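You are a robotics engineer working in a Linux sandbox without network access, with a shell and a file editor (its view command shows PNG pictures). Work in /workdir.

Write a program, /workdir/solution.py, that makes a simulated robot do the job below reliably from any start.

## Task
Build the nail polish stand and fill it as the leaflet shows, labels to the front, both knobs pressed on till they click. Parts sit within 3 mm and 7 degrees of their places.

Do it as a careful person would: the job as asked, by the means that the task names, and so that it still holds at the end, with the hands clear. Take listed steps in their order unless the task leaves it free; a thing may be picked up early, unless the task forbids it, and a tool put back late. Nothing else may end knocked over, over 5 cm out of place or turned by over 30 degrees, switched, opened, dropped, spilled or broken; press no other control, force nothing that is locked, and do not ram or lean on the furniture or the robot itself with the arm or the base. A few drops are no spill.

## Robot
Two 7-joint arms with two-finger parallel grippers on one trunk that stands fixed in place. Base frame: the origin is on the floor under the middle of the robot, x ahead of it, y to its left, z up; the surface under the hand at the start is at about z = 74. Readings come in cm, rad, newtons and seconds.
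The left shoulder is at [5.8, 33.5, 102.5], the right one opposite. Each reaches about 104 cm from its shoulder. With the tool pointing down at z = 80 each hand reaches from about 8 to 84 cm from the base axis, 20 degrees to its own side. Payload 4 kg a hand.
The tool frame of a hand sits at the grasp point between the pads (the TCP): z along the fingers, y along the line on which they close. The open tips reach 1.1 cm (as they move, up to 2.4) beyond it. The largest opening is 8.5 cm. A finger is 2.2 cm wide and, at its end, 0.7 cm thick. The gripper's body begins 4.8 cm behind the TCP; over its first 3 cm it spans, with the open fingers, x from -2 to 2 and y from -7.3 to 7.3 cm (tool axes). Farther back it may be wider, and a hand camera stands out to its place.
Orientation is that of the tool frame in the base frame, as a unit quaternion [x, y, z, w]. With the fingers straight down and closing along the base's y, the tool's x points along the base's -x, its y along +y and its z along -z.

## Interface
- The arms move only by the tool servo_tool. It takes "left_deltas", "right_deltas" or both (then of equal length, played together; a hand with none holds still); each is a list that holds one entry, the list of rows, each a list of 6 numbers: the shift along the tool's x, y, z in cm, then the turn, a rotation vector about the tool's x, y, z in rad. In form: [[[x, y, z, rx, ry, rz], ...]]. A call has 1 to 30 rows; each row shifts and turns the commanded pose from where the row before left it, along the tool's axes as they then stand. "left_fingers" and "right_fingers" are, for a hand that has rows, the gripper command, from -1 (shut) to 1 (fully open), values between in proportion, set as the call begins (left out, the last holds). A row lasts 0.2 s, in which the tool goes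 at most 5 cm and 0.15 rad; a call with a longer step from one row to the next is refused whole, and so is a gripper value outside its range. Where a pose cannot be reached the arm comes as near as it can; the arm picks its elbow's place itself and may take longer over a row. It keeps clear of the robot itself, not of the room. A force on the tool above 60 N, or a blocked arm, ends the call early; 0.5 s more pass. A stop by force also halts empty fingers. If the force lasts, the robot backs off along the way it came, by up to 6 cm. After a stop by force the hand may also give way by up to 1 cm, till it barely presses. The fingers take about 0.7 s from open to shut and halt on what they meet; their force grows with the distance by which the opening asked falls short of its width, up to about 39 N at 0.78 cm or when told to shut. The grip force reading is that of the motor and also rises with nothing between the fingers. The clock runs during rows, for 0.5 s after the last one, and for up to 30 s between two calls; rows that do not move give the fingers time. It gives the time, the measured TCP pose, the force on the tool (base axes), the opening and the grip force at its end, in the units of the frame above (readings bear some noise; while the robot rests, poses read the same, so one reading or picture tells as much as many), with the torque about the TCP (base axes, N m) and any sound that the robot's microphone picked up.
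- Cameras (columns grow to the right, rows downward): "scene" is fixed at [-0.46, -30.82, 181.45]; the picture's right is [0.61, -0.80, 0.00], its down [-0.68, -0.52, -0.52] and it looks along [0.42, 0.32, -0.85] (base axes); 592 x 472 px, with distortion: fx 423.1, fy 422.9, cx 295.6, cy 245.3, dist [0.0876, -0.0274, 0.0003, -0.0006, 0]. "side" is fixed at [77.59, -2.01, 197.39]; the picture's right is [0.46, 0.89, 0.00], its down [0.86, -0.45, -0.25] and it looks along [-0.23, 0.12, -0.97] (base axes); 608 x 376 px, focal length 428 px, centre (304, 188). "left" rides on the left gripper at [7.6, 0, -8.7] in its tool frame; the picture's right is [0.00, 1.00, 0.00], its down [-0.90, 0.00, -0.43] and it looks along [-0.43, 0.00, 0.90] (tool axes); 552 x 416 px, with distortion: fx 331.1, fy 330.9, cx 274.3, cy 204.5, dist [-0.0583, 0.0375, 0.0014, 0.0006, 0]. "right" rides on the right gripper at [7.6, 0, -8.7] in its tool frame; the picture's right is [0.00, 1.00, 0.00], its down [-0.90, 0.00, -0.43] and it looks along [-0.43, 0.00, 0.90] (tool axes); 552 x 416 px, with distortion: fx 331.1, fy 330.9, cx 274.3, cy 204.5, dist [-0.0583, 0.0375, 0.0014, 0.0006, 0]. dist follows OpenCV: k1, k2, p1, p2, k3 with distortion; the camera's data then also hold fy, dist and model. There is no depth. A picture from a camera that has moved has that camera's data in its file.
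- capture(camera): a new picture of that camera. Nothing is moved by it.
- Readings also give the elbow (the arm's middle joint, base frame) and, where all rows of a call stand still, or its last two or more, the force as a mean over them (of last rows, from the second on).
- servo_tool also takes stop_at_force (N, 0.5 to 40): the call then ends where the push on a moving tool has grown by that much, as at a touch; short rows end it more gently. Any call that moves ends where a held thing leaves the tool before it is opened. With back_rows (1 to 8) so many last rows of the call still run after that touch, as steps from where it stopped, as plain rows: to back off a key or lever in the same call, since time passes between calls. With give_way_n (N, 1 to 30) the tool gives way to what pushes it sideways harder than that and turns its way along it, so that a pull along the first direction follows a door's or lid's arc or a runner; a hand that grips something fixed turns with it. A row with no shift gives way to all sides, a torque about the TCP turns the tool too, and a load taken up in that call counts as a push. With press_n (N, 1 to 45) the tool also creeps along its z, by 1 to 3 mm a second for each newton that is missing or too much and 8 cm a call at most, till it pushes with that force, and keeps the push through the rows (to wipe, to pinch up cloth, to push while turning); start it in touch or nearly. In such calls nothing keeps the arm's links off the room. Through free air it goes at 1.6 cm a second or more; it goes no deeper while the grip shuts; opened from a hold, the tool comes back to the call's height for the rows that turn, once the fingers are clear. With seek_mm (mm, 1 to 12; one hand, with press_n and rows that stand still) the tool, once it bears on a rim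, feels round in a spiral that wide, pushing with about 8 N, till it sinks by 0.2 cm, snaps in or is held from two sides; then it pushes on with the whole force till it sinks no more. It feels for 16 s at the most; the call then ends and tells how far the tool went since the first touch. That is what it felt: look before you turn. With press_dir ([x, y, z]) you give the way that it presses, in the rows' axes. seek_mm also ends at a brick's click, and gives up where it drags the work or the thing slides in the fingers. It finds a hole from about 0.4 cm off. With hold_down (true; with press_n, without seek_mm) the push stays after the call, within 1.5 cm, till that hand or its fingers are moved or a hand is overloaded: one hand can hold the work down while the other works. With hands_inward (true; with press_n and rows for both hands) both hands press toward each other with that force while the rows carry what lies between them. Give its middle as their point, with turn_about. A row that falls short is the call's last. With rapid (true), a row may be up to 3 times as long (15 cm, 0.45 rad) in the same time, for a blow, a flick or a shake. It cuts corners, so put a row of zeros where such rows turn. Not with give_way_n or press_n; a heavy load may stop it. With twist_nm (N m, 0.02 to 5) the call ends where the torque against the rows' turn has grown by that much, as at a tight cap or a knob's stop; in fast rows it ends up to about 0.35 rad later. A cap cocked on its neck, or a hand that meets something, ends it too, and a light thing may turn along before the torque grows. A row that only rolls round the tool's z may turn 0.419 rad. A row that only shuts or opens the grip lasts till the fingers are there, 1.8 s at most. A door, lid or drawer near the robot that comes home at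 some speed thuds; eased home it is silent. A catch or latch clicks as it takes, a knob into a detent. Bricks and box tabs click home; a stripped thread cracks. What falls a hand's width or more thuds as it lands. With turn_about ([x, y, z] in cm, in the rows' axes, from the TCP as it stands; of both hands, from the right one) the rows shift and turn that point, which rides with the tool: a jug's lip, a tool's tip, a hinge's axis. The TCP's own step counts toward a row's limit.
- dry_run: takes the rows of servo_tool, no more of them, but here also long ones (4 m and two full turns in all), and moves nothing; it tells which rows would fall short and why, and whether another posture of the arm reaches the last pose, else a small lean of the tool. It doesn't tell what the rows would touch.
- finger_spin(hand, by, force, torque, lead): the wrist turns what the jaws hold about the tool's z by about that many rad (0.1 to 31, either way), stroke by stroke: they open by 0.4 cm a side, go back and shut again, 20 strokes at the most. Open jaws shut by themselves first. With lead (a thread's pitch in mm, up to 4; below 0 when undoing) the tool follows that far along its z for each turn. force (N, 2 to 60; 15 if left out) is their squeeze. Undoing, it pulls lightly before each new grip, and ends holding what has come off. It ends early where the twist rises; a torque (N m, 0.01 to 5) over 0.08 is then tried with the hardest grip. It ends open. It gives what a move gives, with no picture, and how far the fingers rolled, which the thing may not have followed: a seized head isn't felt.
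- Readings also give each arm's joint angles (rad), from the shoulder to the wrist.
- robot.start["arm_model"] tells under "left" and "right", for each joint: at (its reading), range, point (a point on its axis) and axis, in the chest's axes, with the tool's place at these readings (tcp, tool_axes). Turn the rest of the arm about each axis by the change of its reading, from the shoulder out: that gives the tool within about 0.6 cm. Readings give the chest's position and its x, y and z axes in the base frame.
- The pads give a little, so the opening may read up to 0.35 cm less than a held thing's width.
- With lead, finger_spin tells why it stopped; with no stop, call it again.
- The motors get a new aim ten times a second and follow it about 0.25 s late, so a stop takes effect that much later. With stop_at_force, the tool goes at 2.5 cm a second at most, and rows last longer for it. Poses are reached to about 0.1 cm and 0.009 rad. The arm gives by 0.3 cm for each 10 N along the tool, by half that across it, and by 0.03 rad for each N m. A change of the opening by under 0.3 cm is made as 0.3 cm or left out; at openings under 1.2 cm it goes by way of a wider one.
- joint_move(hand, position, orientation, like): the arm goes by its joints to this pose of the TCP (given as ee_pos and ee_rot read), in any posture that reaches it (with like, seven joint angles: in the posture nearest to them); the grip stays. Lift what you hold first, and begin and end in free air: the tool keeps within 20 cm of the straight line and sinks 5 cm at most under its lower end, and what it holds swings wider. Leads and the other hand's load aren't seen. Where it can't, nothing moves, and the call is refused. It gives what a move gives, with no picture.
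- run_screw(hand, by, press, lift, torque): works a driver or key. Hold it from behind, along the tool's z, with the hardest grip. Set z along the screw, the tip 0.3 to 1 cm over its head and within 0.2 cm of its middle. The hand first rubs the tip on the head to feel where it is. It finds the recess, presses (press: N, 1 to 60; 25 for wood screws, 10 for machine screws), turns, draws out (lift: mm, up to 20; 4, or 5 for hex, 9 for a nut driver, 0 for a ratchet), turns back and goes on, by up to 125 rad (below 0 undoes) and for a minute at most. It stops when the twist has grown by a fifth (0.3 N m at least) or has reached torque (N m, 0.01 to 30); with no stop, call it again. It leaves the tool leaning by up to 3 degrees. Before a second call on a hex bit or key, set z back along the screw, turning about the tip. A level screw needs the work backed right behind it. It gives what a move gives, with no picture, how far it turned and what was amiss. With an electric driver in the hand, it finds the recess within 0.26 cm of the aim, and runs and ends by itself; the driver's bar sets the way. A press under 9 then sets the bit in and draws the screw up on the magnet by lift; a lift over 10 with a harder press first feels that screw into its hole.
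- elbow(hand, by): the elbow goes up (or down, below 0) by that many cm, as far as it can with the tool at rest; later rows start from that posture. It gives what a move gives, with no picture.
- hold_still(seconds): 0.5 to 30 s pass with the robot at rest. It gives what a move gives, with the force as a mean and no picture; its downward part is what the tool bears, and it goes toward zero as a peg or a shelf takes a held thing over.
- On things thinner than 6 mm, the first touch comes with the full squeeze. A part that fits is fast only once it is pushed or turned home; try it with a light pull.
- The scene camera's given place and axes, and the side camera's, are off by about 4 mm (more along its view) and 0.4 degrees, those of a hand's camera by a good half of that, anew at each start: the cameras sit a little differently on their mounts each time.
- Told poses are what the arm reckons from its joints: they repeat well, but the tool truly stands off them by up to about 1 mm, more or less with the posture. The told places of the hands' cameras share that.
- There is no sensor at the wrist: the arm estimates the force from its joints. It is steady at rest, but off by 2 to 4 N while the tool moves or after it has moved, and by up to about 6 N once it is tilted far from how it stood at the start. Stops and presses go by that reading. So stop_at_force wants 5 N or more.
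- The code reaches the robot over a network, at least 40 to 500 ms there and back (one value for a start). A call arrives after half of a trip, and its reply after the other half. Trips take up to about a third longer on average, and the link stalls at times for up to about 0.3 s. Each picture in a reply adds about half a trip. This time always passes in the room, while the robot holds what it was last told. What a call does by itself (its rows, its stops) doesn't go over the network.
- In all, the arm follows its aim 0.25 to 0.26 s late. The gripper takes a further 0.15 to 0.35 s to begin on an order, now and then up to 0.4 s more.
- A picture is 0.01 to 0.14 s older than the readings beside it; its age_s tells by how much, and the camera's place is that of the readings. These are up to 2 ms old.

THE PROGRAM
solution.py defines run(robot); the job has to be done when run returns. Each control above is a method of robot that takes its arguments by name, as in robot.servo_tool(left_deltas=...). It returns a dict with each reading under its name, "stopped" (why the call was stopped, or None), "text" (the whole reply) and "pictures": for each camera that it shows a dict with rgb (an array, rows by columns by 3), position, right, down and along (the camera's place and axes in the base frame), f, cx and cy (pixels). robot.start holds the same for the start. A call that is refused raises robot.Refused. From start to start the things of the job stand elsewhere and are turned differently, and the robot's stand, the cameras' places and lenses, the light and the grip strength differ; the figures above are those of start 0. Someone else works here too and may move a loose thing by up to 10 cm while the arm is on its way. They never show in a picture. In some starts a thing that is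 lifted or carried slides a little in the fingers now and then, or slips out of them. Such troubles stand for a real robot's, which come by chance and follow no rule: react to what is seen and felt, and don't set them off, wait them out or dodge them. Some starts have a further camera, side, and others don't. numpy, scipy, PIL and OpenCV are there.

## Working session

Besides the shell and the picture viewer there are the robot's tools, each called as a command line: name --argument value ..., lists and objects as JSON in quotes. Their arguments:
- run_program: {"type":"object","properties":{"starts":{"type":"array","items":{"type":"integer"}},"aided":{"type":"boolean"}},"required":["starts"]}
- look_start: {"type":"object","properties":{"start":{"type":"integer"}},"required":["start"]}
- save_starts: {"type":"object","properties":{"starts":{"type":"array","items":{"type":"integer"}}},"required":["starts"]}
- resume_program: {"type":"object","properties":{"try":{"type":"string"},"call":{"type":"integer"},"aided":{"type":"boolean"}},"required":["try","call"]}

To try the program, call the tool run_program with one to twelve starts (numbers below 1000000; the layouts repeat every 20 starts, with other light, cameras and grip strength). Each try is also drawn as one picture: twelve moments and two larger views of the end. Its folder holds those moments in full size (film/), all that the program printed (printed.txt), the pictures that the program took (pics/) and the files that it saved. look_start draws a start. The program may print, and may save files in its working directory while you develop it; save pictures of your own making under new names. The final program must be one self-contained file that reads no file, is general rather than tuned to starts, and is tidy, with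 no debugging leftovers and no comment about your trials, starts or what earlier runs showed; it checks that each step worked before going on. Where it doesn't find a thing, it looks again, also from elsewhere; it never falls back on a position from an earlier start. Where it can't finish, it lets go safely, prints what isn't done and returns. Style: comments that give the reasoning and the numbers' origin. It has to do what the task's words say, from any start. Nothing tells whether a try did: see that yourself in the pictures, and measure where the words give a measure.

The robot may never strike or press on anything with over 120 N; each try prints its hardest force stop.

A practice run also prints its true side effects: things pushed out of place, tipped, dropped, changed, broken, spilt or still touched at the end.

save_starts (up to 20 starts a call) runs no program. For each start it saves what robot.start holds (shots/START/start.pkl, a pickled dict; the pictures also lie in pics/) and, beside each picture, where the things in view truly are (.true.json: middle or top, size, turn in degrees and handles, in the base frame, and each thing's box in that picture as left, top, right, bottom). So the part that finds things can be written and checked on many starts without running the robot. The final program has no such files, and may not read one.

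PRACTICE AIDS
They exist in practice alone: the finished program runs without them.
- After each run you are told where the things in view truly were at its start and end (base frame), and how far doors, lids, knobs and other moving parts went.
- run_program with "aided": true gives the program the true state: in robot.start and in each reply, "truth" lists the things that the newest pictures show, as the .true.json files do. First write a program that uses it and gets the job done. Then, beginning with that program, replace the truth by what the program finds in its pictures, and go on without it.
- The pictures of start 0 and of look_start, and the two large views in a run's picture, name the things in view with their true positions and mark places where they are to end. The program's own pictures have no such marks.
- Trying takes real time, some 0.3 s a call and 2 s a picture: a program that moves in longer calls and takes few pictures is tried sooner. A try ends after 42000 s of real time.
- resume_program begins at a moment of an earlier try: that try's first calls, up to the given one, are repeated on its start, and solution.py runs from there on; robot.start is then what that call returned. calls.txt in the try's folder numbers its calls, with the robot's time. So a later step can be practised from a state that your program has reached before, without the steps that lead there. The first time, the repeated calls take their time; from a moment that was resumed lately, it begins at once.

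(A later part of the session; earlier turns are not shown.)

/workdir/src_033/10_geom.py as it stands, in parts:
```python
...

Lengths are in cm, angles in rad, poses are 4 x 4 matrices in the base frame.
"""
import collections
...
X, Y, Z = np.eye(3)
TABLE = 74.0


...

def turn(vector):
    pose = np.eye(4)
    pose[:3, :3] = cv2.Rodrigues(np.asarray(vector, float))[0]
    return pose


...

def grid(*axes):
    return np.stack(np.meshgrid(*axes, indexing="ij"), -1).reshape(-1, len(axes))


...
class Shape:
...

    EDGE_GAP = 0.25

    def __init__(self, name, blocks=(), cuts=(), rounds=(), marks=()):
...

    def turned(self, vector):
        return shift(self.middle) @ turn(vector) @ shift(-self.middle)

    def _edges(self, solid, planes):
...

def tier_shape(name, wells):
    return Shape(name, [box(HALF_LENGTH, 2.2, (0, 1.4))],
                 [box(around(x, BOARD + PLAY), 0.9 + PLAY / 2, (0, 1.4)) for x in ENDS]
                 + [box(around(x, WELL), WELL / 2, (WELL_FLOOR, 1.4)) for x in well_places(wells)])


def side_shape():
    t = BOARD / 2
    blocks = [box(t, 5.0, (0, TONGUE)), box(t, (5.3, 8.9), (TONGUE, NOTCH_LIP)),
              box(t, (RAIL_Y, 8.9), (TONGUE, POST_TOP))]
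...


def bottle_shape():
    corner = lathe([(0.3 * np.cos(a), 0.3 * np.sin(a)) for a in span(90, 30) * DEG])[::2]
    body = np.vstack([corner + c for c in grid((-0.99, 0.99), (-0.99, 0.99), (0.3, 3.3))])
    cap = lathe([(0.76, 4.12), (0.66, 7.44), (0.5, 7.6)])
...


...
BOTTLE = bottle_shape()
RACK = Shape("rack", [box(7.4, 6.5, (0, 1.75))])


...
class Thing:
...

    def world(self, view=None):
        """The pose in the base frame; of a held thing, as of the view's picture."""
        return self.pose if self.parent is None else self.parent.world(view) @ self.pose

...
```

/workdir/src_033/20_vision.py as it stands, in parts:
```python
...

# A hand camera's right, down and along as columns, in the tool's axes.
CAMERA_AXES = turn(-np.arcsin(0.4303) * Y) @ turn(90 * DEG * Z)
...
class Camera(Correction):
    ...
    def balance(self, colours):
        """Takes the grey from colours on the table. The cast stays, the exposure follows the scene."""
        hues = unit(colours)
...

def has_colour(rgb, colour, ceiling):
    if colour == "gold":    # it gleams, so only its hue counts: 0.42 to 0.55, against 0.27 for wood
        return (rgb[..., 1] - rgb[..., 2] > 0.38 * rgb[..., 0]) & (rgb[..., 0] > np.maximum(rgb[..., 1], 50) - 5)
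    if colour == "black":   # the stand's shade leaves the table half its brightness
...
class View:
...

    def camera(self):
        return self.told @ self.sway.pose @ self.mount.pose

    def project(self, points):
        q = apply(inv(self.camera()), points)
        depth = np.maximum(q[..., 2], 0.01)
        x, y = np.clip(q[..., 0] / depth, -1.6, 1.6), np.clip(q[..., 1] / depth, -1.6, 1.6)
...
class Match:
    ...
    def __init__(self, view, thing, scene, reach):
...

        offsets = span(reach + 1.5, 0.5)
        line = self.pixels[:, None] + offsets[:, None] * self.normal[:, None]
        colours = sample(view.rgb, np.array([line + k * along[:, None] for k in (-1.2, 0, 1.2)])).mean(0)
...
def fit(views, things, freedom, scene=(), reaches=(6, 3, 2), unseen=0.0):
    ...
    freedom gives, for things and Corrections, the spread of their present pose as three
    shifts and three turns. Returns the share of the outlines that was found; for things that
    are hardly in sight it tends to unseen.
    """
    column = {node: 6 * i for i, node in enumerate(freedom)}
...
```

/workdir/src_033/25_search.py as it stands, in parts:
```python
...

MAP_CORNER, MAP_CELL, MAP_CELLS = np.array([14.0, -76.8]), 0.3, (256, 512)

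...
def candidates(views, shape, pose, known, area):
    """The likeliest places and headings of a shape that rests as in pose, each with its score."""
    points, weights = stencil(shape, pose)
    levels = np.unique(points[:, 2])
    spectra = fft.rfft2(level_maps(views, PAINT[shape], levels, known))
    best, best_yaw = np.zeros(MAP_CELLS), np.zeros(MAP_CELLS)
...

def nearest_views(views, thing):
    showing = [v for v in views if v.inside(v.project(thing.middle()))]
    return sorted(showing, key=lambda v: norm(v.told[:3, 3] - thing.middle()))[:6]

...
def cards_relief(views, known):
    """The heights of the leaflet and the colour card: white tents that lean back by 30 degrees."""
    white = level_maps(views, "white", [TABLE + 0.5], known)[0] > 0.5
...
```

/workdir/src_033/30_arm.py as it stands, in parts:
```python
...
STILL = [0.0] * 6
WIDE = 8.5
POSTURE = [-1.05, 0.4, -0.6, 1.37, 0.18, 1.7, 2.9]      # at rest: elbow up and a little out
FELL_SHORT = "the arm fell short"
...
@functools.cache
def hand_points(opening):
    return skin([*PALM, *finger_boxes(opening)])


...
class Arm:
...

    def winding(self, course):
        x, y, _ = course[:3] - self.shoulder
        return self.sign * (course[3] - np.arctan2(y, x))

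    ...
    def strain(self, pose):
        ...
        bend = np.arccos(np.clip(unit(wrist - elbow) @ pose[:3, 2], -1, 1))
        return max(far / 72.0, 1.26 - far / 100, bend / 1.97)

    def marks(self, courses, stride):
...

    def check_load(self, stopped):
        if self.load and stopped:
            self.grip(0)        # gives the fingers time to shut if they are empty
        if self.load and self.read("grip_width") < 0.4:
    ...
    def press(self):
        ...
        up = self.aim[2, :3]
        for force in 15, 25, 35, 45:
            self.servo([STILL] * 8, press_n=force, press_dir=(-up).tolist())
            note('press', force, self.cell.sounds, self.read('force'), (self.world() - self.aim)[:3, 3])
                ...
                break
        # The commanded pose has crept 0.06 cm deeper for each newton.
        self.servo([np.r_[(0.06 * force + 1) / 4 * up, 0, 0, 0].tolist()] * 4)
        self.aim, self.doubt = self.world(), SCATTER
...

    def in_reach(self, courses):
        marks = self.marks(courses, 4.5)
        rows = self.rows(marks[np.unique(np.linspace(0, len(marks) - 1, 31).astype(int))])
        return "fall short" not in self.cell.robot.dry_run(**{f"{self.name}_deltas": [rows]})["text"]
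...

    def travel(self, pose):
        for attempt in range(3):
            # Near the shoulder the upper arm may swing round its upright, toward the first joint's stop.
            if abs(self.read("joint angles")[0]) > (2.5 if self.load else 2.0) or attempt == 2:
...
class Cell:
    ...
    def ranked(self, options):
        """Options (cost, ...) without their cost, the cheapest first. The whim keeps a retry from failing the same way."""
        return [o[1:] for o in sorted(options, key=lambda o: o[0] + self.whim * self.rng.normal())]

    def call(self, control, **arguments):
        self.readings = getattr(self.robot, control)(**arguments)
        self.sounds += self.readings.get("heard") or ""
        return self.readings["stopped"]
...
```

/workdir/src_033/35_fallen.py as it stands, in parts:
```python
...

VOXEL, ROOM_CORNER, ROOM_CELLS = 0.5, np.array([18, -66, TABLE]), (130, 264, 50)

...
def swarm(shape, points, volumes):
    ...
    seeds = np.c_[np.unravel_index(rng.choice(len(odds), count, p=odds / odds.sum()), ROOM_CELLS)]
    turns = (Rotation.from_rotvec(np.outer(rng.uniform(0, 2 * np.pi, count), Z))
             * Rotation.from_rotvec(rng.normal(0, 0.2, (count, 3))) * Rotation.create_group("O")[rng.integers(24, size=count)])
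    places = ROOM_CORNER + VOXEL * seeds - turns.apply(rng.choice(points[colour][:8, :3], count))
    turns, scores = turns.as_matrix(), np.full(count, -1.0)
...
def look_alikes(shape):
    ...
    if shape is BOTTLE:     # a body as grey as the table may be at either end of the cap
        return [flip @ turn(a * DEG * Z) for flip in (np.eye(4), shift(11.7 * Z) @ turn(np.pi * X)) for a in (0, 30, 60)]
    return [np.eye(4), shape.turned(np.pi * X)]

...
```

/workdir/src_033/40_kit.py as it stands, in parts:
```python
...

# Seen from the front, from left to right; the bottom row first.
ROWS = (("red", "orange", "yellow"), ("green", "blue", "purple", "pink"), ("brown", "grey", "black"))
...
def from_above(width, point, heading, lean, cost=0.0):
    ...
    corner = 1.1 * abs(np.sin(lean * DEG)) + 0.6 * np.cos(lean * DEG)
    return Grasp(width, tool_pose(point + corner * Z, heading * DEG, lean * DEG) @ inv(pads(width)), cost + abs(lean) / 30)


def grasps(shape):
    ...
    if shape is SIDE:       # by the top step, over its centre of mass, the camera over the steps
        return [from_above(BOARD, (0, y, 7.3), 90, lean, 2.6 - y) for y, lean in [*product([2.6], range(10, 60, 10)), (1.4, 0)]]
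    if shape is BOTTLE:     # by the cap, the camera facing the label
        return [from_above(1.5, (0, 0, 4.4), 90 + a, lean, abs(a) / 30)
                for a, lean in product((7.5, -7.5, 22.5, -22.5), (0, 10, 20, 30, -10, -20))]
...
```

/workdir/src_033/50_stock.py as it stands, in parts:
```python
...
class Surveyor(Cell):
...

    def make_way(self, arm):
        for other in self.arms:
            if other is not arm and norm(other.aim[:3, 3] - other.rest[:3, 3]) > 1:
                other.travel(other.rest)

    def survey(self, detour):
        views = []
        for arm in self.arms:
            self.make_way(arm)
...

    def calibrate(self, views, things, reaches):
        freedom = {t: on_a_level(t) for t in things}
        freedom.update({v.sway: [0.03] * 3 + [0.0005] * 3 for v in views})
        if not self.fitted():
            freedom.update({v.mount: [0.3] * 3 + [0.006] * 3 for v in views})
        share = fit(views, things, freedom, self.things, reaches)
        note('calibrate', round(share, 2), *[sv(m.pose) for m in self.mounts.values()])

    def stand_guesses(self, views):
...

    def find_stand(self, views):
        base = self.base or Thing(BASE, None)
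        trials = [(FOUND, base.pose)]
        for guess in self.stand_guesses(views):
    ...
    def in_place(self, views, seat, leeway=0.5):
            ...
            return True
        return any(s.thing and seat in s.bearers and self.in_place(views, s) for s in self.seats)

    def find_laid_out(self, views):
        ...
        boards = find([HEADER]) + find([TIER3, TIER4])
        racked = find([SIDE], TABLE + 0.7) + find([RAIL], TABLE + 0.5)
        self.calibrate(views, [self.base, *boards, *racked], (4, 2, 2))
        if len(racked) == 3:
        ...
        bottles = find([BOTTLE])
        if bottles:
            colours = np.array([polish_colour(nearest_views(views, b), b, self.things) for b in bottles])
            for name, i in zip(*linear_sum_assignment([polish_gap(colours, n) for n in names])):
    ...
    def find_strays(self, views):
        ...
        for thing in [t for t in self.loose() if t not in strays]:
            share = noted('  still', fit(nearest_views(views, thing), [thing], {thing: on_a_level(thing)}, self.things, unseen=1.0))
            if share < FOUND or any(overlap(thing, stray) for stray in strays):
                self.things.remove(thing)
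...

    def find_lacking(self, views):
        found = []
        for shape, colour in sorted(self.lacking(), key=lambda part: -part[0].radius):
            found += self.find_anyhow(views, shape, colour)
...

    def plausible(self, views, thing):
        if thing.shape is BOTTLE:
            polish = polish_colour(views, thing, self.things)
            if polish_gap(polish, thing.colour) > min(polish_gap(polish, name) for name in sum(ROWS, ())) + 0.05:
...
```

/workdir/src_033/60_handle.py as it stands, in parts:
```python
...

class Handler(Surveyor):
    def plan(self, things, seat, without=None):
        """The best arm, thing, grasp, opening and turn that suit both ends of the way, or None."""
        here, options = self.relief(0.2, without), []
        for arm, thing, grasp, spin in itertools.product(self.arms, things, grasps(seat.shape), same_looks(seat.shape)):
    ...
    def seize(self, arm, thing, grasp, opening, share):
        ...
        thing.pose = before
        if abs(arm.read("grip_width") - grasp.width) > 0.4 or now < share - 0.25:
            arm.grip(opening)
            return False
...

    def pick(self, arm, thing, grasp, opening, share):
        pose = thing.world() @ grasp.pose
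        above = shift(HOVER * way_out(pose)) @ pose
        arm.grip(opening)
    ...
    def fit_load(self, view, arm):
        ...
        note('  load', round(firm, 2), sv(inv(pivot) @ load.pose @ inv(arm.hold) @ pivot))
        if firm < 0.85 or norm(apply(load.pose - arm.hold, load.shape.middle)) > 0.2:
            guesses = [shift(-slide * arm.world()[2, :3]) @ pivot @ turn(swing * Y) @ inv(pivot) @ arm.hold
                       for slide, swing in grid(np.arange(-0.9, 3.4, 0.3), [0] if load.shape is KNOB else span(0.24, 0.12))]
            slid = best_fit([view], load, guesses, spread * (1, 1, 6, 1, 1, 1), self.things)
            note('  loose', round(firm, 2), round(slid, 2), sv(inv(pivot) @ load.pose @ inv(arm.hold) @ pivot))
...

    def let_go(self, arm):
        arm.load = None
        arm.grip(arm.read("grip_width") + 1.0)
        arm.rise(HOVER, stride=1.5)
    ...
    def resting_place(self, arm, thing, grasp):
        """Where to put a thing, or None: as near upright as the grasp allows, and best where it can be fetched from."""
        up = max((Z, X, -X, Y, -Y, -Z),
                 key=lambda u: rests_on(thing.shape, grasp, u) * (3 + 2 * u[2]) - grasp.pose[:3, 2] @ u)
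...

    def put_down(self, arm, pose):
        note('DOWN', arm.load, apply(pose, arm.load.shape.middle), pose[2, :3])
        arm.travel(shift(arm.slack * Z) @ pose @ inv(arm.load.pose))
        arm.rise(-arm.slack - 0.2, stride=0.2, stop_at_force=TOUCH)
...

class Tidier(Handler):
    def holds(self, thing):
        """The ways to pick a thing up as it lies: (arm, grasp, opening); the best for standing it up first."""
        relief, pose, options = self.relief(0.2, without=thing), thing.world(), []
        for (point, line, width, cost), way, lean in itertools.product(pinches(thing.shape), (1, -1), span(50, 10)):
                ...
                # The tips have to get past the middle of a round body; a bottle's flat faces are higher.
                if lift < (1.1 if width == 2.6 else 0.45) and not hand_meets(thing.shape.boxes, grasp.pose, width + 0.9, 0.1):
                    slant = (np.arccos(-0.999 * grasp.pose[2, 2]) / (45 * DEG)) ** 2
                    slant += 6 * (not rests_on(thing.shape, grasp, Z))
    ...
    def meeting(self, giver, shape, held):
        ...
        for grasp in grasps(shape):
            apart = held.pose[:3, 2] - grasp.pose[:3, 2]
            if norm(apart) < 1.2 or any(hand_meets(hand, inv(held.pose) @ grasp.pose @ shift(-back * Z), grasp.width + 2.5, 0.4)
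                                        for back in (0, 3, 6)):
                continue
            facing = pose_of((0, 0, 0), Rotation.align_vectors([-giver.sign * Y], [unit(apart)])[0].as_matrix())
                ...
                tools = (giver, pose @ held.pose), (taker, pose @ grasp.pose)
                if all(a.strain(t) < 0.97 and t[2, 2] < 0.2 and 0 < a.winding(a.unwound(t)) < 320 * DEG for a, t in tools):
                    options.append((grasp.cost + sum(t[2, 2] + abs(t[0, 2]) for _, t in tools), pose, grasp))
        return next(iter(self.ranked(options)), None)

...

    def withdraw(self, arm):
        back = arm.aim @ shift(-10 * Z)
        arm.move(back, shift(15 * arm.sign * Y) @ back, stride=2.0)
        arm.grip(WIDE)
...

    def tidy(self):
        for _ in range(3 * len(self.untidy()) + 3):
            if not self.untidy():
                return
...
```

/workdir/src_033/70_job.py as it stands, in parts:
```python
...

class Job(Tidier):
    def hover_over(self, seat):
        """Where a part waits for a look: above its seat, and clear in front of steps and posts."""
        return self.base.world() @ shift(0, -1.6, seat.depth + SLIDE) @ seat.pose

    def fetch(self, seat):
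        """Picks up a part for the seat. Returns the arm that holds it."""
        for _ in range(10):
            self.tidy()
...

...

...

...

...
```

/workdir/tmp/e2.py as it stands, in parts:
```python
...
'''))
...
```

```bash
cd /workdir && cat dev/sub.py && cat > tmp/doc1.py <<'EOF'
import sys; sys.path.insert(0,'/workdir/dev')
from sub import sub
sub('src/10_geom.py',
('''Lengths are in cm, angles in rad, poses are 4 x 4 matrices in the base frame.
''','''The joints have 0.6 mm of play, less than the error of a told camera or tool pose. So
every part has a model whose outline is fitted to the edges in the hand cameras' pictures,
and a held part and the stand are measured in the same picture, where those errors cancel.

1. Both hands survey the table. That finds the parts and shows how the cameras sit.
2. In the leaflet's order, each part is looked at, taken, aligned over its joint and lowered
   with a force stop. A picture checks the grip, the seating and that the part stays.
3. Each knob is pressed till its click is heard, and a last picture checks the whole stand.
4. If anything is amiss, the hands put down what they hold and survey again. A part that
   has fallen is sought in any pose and stood up, if need be by passing it between the hands.

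Lengths are in cm, angles in rad, poses are 4 x 4 matrices in the base frame.
'''),
('TABLE = 74.0\n','TABLE = 74.0    # the height of the table\'s top, as told\n'),
('''def turn(vector):
''','''def turn(vector):
    """The pose for a rotation vector."""
'''),
('''def grid(*axes):
''','''def grid(*axes):
    """All combinations of the axes' values, one in each row."""
'''),
('''    EDGE_GAP = 0.25
''','''    EDGE_GAP = 0.25     # some 4 px from a hand's distance
'''),
('''    def turned(self, vector):
''','''    def turned(self, vector):
        """A turn about the shape's middle."""
'''),
('''def tier_shape(name, wells):
''','''def tier_shape(name, wells):
    """A plank with a slot for each side's peg, and square wells."""
'''),
('''def side_shape():
''','''def side_shape():
    """A tongue, three steps with pegs, a notch for the rail and a post with a dowel."""
'''),
('''def bottle_shape():
''','''def bottle_shape():
    """A square body with round corners and a label on its front, and a tapering cap."""
'''),
('''RACK = Shape("rack", [box(7.4, 6.5, (0, 1.75))])
''','''RACK = Shape("rack", [box(7.4, 6.5, (0, 1.75))])    # keeps sides and rail upright till they are needed
'''),
)
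sub('src/20_vision.py',
('''# A hand camera's right, down and along as columns, in the tool's axes.''','''# A hand camera's right, down and along as columns, in the tool's axes, as told.'''),
('''"""Takes the grey from colours on the table. The cast stays, the exposure follows the scene."""''',
 '''"""Takes the grey from colours on the table, and returns the gains that make it 100.

        The bare table has the commonest hue. The cast stays, but the exposure follows the scene.
        """'''),
('''def has_colour(rgb, colour, ceiling):
''','''def has_colour(rgb, colour, ceiling):
    """Which pixels show the colour; the light may differ by a fifth across the table."""
'''),
('''    def camera(self):
''','''    def camera(self):
        """The told pose, corrected for the arm's error in this posture and for the camera's seat."""
'''),
('''    def project(self, points):
''','''    def project(self, points):
        """The points' pixels, by OpenCV's lens model; the clip keeps far-off points from folding back in."""
'''),
('''        offsets = span(reach + 1.5, 0.5)
''','''        # An edge is a peak of the colour's slope across the piece; a parabola places it between samples.
        offsets = span(reach + 1.5, 0.5)
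'''),
('''    shifts and three turns. Returns the share of the outlines that was found; for things that
    are hardly in sight it tends to unseen.
''','''    shifts and three turns. Edges are sought within each of the reaches (px) in turn, and
    followed by Gauss-Newton steps that trust ever nearer ones. Returns the share of the
    outlines that was found; for things that are hardly in sight it tends to unseen.
'''),
)
sub('src/25_search.py',
('''MAP_CORNER, MAP_CELL, MAP_CELLS =''','''# The map covers all that the hands reach, with three cells to a board's thickness.
MAP_CORNER, MAP_CELL, MAP_CELLS ='''),
('''"""The likeliest places and headings of a shape that rests as in pose, each with its score."""''',
 '''"""The likeliest places and headings of a shape that rests as in pose, each with its score.

    The stencil is correlated with the colour maps, in turns that move its ends by two cells.
    """'''),
('''def nearest_views(views, thing):
''','''def nearest_views(views, thing):
    """The pictures that show the thing largest."""
'''),
('''"""The heights of the leaflet and the colour card: white tents that lean back by 30 degrees."""''',
 '''"""The heights of the leaflet and the colour card: white tents, up to 27 cm high, that lean back by 30 degrees."""'''),
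)
sub('src/30_arm.py',
('''WIDE = 8.5
''','''WIDE = 8.5      # the largest opening
'''),
('''def hand_points(opening):
''','''def hand_points(opening):
    """Points on the whole hand, in the tool frame."""
'''),
('''    def world(self, view=None):
        if view is not None:''','''    def world(self, view=None):
        """The tool's measured pose: now, or as of the view's picture."""
        if view is not None:'''),
('''    def winding(self, course):
''','''    def winding(self, course):
        """How far the wrist is turned away from its stop."""
'''),
('''        return max(far / 72.0, 1.26 - far / 100, bend / 1.97)
''','''        return max(far / 72.0, 1.26 - far / 100, bend / 1.97)   # stretched, folded, or bent at the wrist
'''),
('''    def check_load(self, stopped):
''','''    def check_load(self, stopped):
        """Raises Trouble if the fingers have closed to under half of the thinnest part."""
'''),
('''        for force in 15, 25, 35, 45:
''','''        for force in 15, 25, 35, 45:    # push fits take 45 N at the most
'''),
('''        # The commanded pose has crept 0.06 cm deeper for each newton.
''','''        # Arm and fingers give, so the commanded pose has crept up to 0.06 cm deeper for each newton.
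'''),
('''    def in_reach(self, courses):
''','''    def in_reach(self, courses):
        """Asks the robot whether it can follow the courses."""
'''),
('''    def travel(self, pose):
''','''    def travel(self, pose):
        """Goes to the pose over whatever is in the way, or raises Trouble."""
'''),
('''"""Options (cost, ...) without their cost, the cheapest first. The whim keeps a retry from failing the same way."""''',
 '''"""Options (cost, ...) without their cost, the cheapest first. The whim makes a retry go another way."""'''),
('''    def call(self, control, **arguments):
''','''    def call(self, control, **arguments):
        """Runs a control and keeps its readings and sounds. Returns why it stopped early, or None."""
'''),
)
sub('src/35_fallen.py',
('''VOXEL, ROOM_CORNER, ROOM_CELLS =''','''# The room over the table, up to the height of the finished stand.
VOXEL, ROOM_CORNER, ROOM_CELLS ='''),
('''    turns = (Rotation.from_rotvec(np.outer(rng.uniform(0, 2 * np.pi, count), Z))
             * Rotation.from_rotvec(rng.normal(0, 0.2, (count, 3))) * Rotation.create_group("O")[rng.integers(24, size=count)])
''','''    # A fallen part has any heading, but mostly lies on one of its faces or nearly so.
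    turns = (Rotation.from_rotvec(np.outer(rng.uniform(0, 2 * np.pi, count), Z))
             * Rotation.from_rotvec(rng.normal(0, 0.2, (count, 3)))
             * Rotation.create_group("O")[rng.integers(24, size=count)])
'''),
('''        return [flip @ turn(a * DEG * Z) for flip in (np.eye(4), shift(11.7 * Z) @ turn(np.pi * X)) for a in (0, 30, 60)]
''','''        flips = np.eye(4), shift(11.7 * Z) @ turn(np.pi * X)
        return [flip @ turn(a * DEG * Z) for flip in flips for a in (0, 30, 60)]
'''),
)
sub('src/40_kit.py',
('''# Seen from the front, from left to right; the bottom row first.''','''# The colour card's rows, seen from the front, from left to right; the bottom row first.'''),
('''    return Grasp(width, tool_pose(point + corner * Z, heading * DEG, lean * DEG) @ inv(pads(width)), cost + abs(lean) / 30)
''','''    pose = tool_pose(point + corner * Z, heading * DEG, lean * DEG) @ inv(pads(width))
    return Grasp(width, pose, cost + abs(lean) / 30)
'''),
('''        return [from_above(BOARD, (0, y, 7.3), 90, lean, 2.6 - y) for y, lean in [*product([2.6], range(10, 60, 10)), (1.4, 0)]]
''','''        return [from_above(BOARD, (0, y, 7.3), 90, lean, 2.6 - y)
                for y, lean in [*product([2.6], range(10, 60, 10)), (1.4, 0)]]
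'''),
('''    if shape is BOTTLE:     # by the cap, the camera facing the label''','''    if shape is BOTTLE:     # by two of the cap's facets, which are 15 degrees apart; the camera faces the label'''),
)
sub('src/50_stock.py',
('''    def make_way(self, arm):
''','''    def make_way(self, arm):
        """Sends every arm but this one to its resting place."""
'''),
('''    def survey(self, detour):
''','''    def survey(self, detour):
        """Pictures of the whole table."""
'''),
('''    def calibrate(self, views, things, reaches):
''','''    def calibrate(self, views, things, reaches):
        """Fits things and cameras together; the cameras' spreads are their told errors."""
'''),
('''        share = fit(views, things, freedom, self.things, reaches)
        note('calibrate', round(share, 2), *[sv(m.pose) for m in self.mounts.values()])
''','''        noted('calibrate', fit(views, things, freedom, self.things, reaches))
'''),
('''    def find_stand(self, views):
''','''    def find_stand(self, views):
        """Finds the base with what is built on it; returns whether it did."""
'''),
('''        return any(s.thing and seat in s.bearers and self.in_place(views, s) for s in self.seats)
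''','''        # What is hidden by its load has to be where that load is.
        return any(s.thing and seat in s.bearers and self.in_place(views, s) for s in self.seats)
'''),
('''        racked = find([SIDE], TABLE + 0.7) + find([RAIL], TABLE + 0.5)
''','''        racked = find([SIDE], TABLE + 0.7) + find([RAIL], TABLE + 0.5)      # as high as the rack holds them
'''),
('''        if bottles:
''','''        if bottles:     # each colour occurs once
'''),
('''            share = noted('  still', fit(nearest_views(views, thing), [thing], {thing: on_a_level(thing)}, self.things, unseen=1.0))
''','''            share = noted('  still', fit(nearest_views(views, thing), [thing], {thing: on_a_level(thing)}, self.things, unseen=1.0))
'''),
('''    def find_lacking(self, views):
''','''    def find_lacking(self, views):
        """Seeks the lacking parts; the large ones first, since a piece of them may look like a small one."""
'''),
('''    def plausible(self, views, thing):
''','''    def plausible(self, views, thing):
        """Whether a find has the right polish, and room where it is."""
'''),
)
sub('src/60_handle.py',
('''class Handler(Surveyor):
''','''class Handler(Surveyor):
    """Chooses grasps, picks parts up, keeps track of them in the fingers and puts them down."""

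'''),
('''        if abs(arm.read("grip_width") - grasp.width) > 0.4 or now < share - 0.25:
''','''        # The pads give by up to 0.35 cm. A long part may have been moved and still have the right width.
        if abs(arm.read("grip_width") - grasp.width) > 0.4 or now < share - 0.25:
'''),
('''    def pick(self, arm, thing, grasp, opening, share):
''','''    def pick(self, arm, thing, grasp, opening, share):
        """Comes down on a thing, grips it and lifts it off, or raises Trouble."""
'''),
('''        if firm < 0.85 or norm(apply(load.pose - arm.hold, load.shape.middle)) > 0.2:
''','''        if firm < 0.85 or norm(apply(load.pose - arm.hold, load.shape.middle)) > 0.2:
            # It may have slid. Of so many guesses one fits a little better by chance, so it has to be clearly better.
'''),
('''    def let_go(self, arm):
''','''    def let_go(self, arm):
        """Opens only a little, so as not to touch the neighbours, till the hand is up."""
'''),
('''        up = max((Z, X, -X, Y, -Y, -Z),''','''        up = max((Z, X, -X, Y, -Y, -Z),'''),
('''    def put_down(self, arm, pose):
''','''    def put_down(self, arm, pose):
        """Lowers the load till it bears, from as high as it may have slid, and lets go."""
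'''),
('''class Tidier(Handler):
''','''class Tidier(Handler):
    """Stands up what has fallen, and moves what can't be taken where it stands."""

'''),
('''            guesses = [shift(-slide * arm.world()[2, :3]) @ pivot @ turn(swing * Y) @ inv(pivot) @ arm.hold
                       for slide, swing in grid(np.arange(-0.9, 3.4, 0.3), [0] if load.shape is KNOB else span(0.24, 0.12))]
''','''            swings = [0] if load.shape is KNOB else span(0.24, 0.12)
            guesses = [shift(-slide * arm.world()[2, :3]) @ pivot @ turn(swing * Y) @ inv(pivot) @ arm.hold
                       for slide, swing in grid(np.arange(-0.9, 3.4, 0.3), swings)]
'''),
('''                if lift < (1.1 if width == 2.6 else 0.45) and not hand_meets(thing.shape.boxes, grasp.pose, width + 0.9, 0.1):
''','''                deep_enough = lift < (1.1 if width == 2.6 else 0.45)
                if deep_enough and not hand_meets(thing.shape.boxes, grasp.pose, width + 0.9, 0.1):
'''),
('''            apart = held.pose[:3, 2] - grasp.pose[:3, 2]
            if norm(apart) < 1.2 or any(hand_meets(hand, inv(held.pose) @ grasp.pose @ shift(-back * Z), grasp.width + 2.5, 0.4)
                                        for back in (0, 3, 6)):
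''','''            # The wrists clear each other if the tools are over 75 degrees apart.
            apart = held.pose[:3, 2] - grasp.pose[:3, 2]
            approach = [inv(held.pose) @ grasp.pose @ shift(-back * Z) for back in (0, 3, 6)]
            if norm(apart) < 1.2 or any(hand_meets(hand, tool, grasp.width + 2.5, 0.4) for tool in approach):
'''),
('''                if all(a.strain(t) < 0.97 and t[2, 2] < 0.2 and 0 < a.winding(a.unwound(t)) < 320 * DEG for a, t in tools):
''','''                if all(a.strain(t) < 0.97 and t[2, 2] < 0.2 and 0 < a.winding(a.unwound(t)) < 320 * DEG
                       for a, t in tools):
'''),
('''    def withdraw(self, arm):
''','''    def withdraw(self, arm):
        """Backs a hand away from the other one."""
'''),
('''    def tidy(self):
''','''    def tidy(self):
        """Stands up the fallen parts, the topmost first. One that is upside down may take three goes."""
'''),
)
sub('src/70_job.py',
('''class Job(Tidier):
''','''class Job(Tidier):
    """Builds and fills the stand, seat by seat."""

'''),
('''        for _ in range(10):
            self.tidy()''','''        for _ in range(10):     # a bottle has four faces to look at, and may have to be moved for each
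            self.tidy()'''),
('''            view, before = self.look(arm), thing.pose
''','''            view = self.look(arm)
'''),
("round(share, 2), sv(before, thing.pose), 'grasp'","round(share, 2), 'grasp'"),
('''                f = arm.read('force')
''',''),
(", np.subtract(arm.read('force'), f))",")"),
('''            offset = apply(turn(2.4 * attempt * Z), 0.055 * np.sqrt(max(attempt - 1, 0)) * X)
''','''            # The golden angle spreads the spiral's points evenly, about as far apart as a joint is tolerant.
            offset = apply(turn(2.4 * attempt * Z), 0.055 * np.sqrt(max(attempt - 1, 0)) * X)
'''),
('''    def insert(self, arm, seat):
''','''    def insert(self, arm, seat):
        """Carries the load to its seat, sets it in, lets go and looks whether it has stayed."""
'''),
('''            pose = tool_pose(top, arm.heading + heading * DEG, lean * DEG) @ shift(-min(lean / 12, 0.9), 0, -tip_reach(0))
''','''            edge = shift(min(lean / 12, 0.9), 0, tip_reach(0))
            pose = tool_pose(top, arm.heading + heading * DEG, lean * DEG) @ inv(edge)
'''),
('''        if norm((arm.world() - pose)[:3, 3]) < 0.6:
''','''        if norm((arm.world() - pose)[:3, 3]) < 0.6:     # what it has touched is the knob's top
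'''),
('''        poses = [self.base.world() @ tool_pose(13 * Z, 90 * DEG, lean * DEG) @ shift(7, 0, -22) for lean in (20, 10, 30, 0, 40)]
''','''        poses = [self.base.world() @ tool_pose(13 * Z, 90 * DEG, lean * DEG) @ shift(7, 0, -22)
                 for lean in (20, 10, 30, 0, 40)]
'''),
('''    def build(self):
''','''    def build(self):
        """Does the steps that are left. The header bars the way to the top row, so all is checked before it."""
'''),
('''    def empty_hands(self):
''','''    def empty_hands(self):
        """Raises and opens both hands; an empty one first, so that it is out of the other's way."""
'''),
('''        """Builds the stand. After any trouble it looks at everything anew, while that gets it further."""
        for arm in self.arms:''','''        """Builds the stand. After any trouble it looks at everything anew, while that gets it further."""
        for arm in self.arms:'''),
('''                self.build()
                break
''','''                return self.build()
'''),
('''        self.retire()
        left = [str(s) for s in self.seats if not s.done()]
''','''
    def report(self):
        left = [str(s) for s in self.seats if not s.done()]
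'''),
('''    Job(robot).work()''','''    job = Job(robot)
    try:
        job.work()
    finally:
        job.retire()
        job.report()'''),
)
EOF
python3 tmp/doc1.py
cat > dev/final.py <<'EOF'
# final.py: src/*.py without the notes -> solution.py
import glob,re,ast
parts=[]
for f in sorted(glob.glob('/workdir/src/*.py')):
    s=''.join(l for l in open(f) if not l.lstrip().startswith('note('))
    while (m:=re.search(r"noted\('[^']*', ",s)):
        d,i=1,m.end()
        while d: d+={'(':1,')':-1}.get(s[i],0); i+=1
        s=s[:m.start()]+s[m.end():i-1]+s[i:]
    parts.append(s.strip('\n'))
s='\n\n\n'.join(parts)+'\n'
ast.parse(s)
assert not re.search(r"\bnoted?\(|\bsv\(",s)
for k,l in enumerate(s.split('\n')):
    if len(l)>120 or l!=l.rstrip(): print('LINE',k+1,len(l),l[:60])
open('/workdir/solution.py','w').write(s); print(s.count('\n'),'lines')
EOF
python3 dev/final.py
python3 - <<'E'
import ast,glob,re,difflib,builtins
def strip(s):
    s=''.join(l for l in s.splitlines(True) if not l.lstrip().startswith('note('))
    t=ast.parse(s)
    for n in ast.walk(t):
        if isinstance(n,(ast.FunctionDef,ast.ClassDef,ast.Module)) and ast.get_docstring(n) and len(n.body)>1: n.body=n.body[1:]
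    return ast.unparse(t).split('\n')
a=strip('\n'.join(open(f).read() for f in sorted(glob.glob('/workdir/src_033/*.py')))); src=open('/workdir/solution.py').read(); b=strip(src)
print('\n'.join(l[:200] for l in difflib.unified_diff(a,b,n=0,lineterm='') if l[0]!='@'))
t=ast.parse(src)
import collections
words=collections.Counter(re.findall(r'[A-Za-z_]\w*','\n'.join(b)))
defs=[n.name for n in ast.walk(t) if isinstance(n,(ast.FunctionDef,ast.ClassDef))]+[n.id for n in ast.walk(t) if isinstance(n,ast.Name) and isinstance(n.ctx,ast.Store)]+[n.attr for n in ast.walk(t) if isinstance(n,ast.Attribute) and isinstance(n.ctx,ast.Store)]
print('once:',sorted({d for d in defs if words[d]<2}))
for f in ast.walk(t):
    if isinstance(f,ast.FunctionDef):
        st={n.id for n in ast.walk(f) if isinstance(n,ast.Name) and isinstance(n.ctx,ast.Store)}|{x.arg for x in f.args.args}
        ld={n.id for n in ast.walk(f) if isinstance(n,ast.Name) and isinstance(n.ctx,ast.Load)}
        if st-ld-{'_'}: print('unused',f.name,st-ld-{'_'})
E
```

```text
def sub(p,*pairs):
    s=open(p).read()
    for a,b in pairs:
        assert s.count(a)==1,(p,a,s.count(a))
        s=s.replace(a,b)
    open(p,'w').write(s)
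def between(p,a,b,new):
    s=open(p).read(); i=s.index(a); j=s.index(b,i) if b else len(s)
    open(p,'w').write(s[:i]+new+s[j:])
2117 lines
--- 
+++ 
-        return [flip @ turn(a * DEG * Z) for flip in (np.eye(4), shift(11.7 * Z) @ turn(np.pi * X)) for a in (0, 30, 60)]
+        flips = (np.eye(4), shift(11.7 * Z) @ turn(np.pi * X))
+        return [flip @ turn(a * DEG * Z) for flip in flips for a in (0, 30, 60)]
-    return Grasp(width, tool_pose(point + corner * Z, heading * DEG, lean * DEG) @ inv(pads(width)), cost + abs(lean) / 30)
+    pose = tool_pose(point + corner * Z, heading * DEG, lean * DEG) @ inv(pads(width))
+    return Grasp(width, pose, cost + abs(lean) / 30)
-        share = fit(views, things, freedom, self.things, reaches)
+        fit(views, things, freedom, self.things, reaches)
-            share = noted('  still', fit(nearest_views(views, thing), [thing], {thing: on_a_level(thing)}, self.things, unseen=1.0))
+            share = fit(nearest_views(views, thing), [thing], {thing: on_a_level(thing)}, self.things, unseen=1.0)
-            evidence += 50 * noted('      letters', lettering(views, thing) @ self.lettering)
+            evidence += 50 * lettering(views, thing) @ self.lettering
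-        now = noted('closed', fit([arm.sight], [thing], {thing: [0.15, 0.15, 0.05, 0.02, 0.02, 0.1]}, self.things))
+        now = fit([arm.sight], [thing], {thing: [0.15, 0.15, 0.05, 0.02, 0.02, 0.1]}, self.things)
-            guesses = [shift(-slide * arm.world()[2, :3]) @ pivot @ turn(swing * Y) @ inv(pivot) @ arm.hold for slide, swing in grid(np.arange(-0.9, 3.4, 0.3), [0] if load.shape is KNOB else span(0.2
+            swings = [0] if load.shape is KNOB else span(0.24, 0.12)
+            guesses = [shift(-slide * arm.world()[2, :3]) @ pivot @ turn(swing * Y) @ inv(pivot) @ arm.hold for slide, swing in grid(np.arange(-0.9, 3.4, 0.3), swings)]
-                if lift < (1.1 if width == 2.6 else 0.45) and (not hand_meets(thing.shape.boxes, grasp.pose, width + 0.9, 0.1)):
+                deep_enough = lift < (1.1 if width == 2.6 else 0.45)
+                if deep_enough and (not hand_meets(thing.shape.boxes, grasp.pose, width + 0.9, 0.1)):
-            if norm(apart) < 1.2 or any((hand_meets(hand, inv(held.pose) @ grasp.pose @ shift(-back * Z), grasp.width + 2.5, 0.4) for back in (0, 3, 6))):
+            approach = [inv(held.pose) @ grasp.pose @ shift(-back * Z) for back in (0, 3, 6)]
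+            if norm(apart) < 1.2 or any((hand_meets(hand, tool, grasp.width + 2.5, 0.4) for tool in approach)):
-        share = noted('  there', fit([self.look(arm)], [thing], {thing: on_a_level(thing, 0.2, 0.03)}, self.things))
+        share = fit([self.look(arm)], [thing], {thing: on_a_level(thing, 0.2, 0.03)}, self.things)
-            view, before = (self.look(arm), thing.pose)
+            view = self.look(arm)
-                f = arm.read('force')
-            pose = tool_pose(top, arm.heading + heading * DEG, lean * DEG) @ shift(-min(lean / 12, 0.9), 0, -tip_reach(0))
+            edge = shift(min(lean / 12, 0.9), 0, tip_reach(0))
+            pose = tool_pose(top, arm.heading + heading * DEG, lean * DEG) @ inv(edge)
-                self.build()
-                break
+                return self.build()
-        self.retire()
+
+    def report(self):
-    Job(robot).work()
+    job = Job(robot)
+    try:
+        job.work()
+    finally:
+        job.retire()
+        job.report()
once: []
unused course {'self'}
unused let_go {'self'}
unused withdraw {'self'}
```

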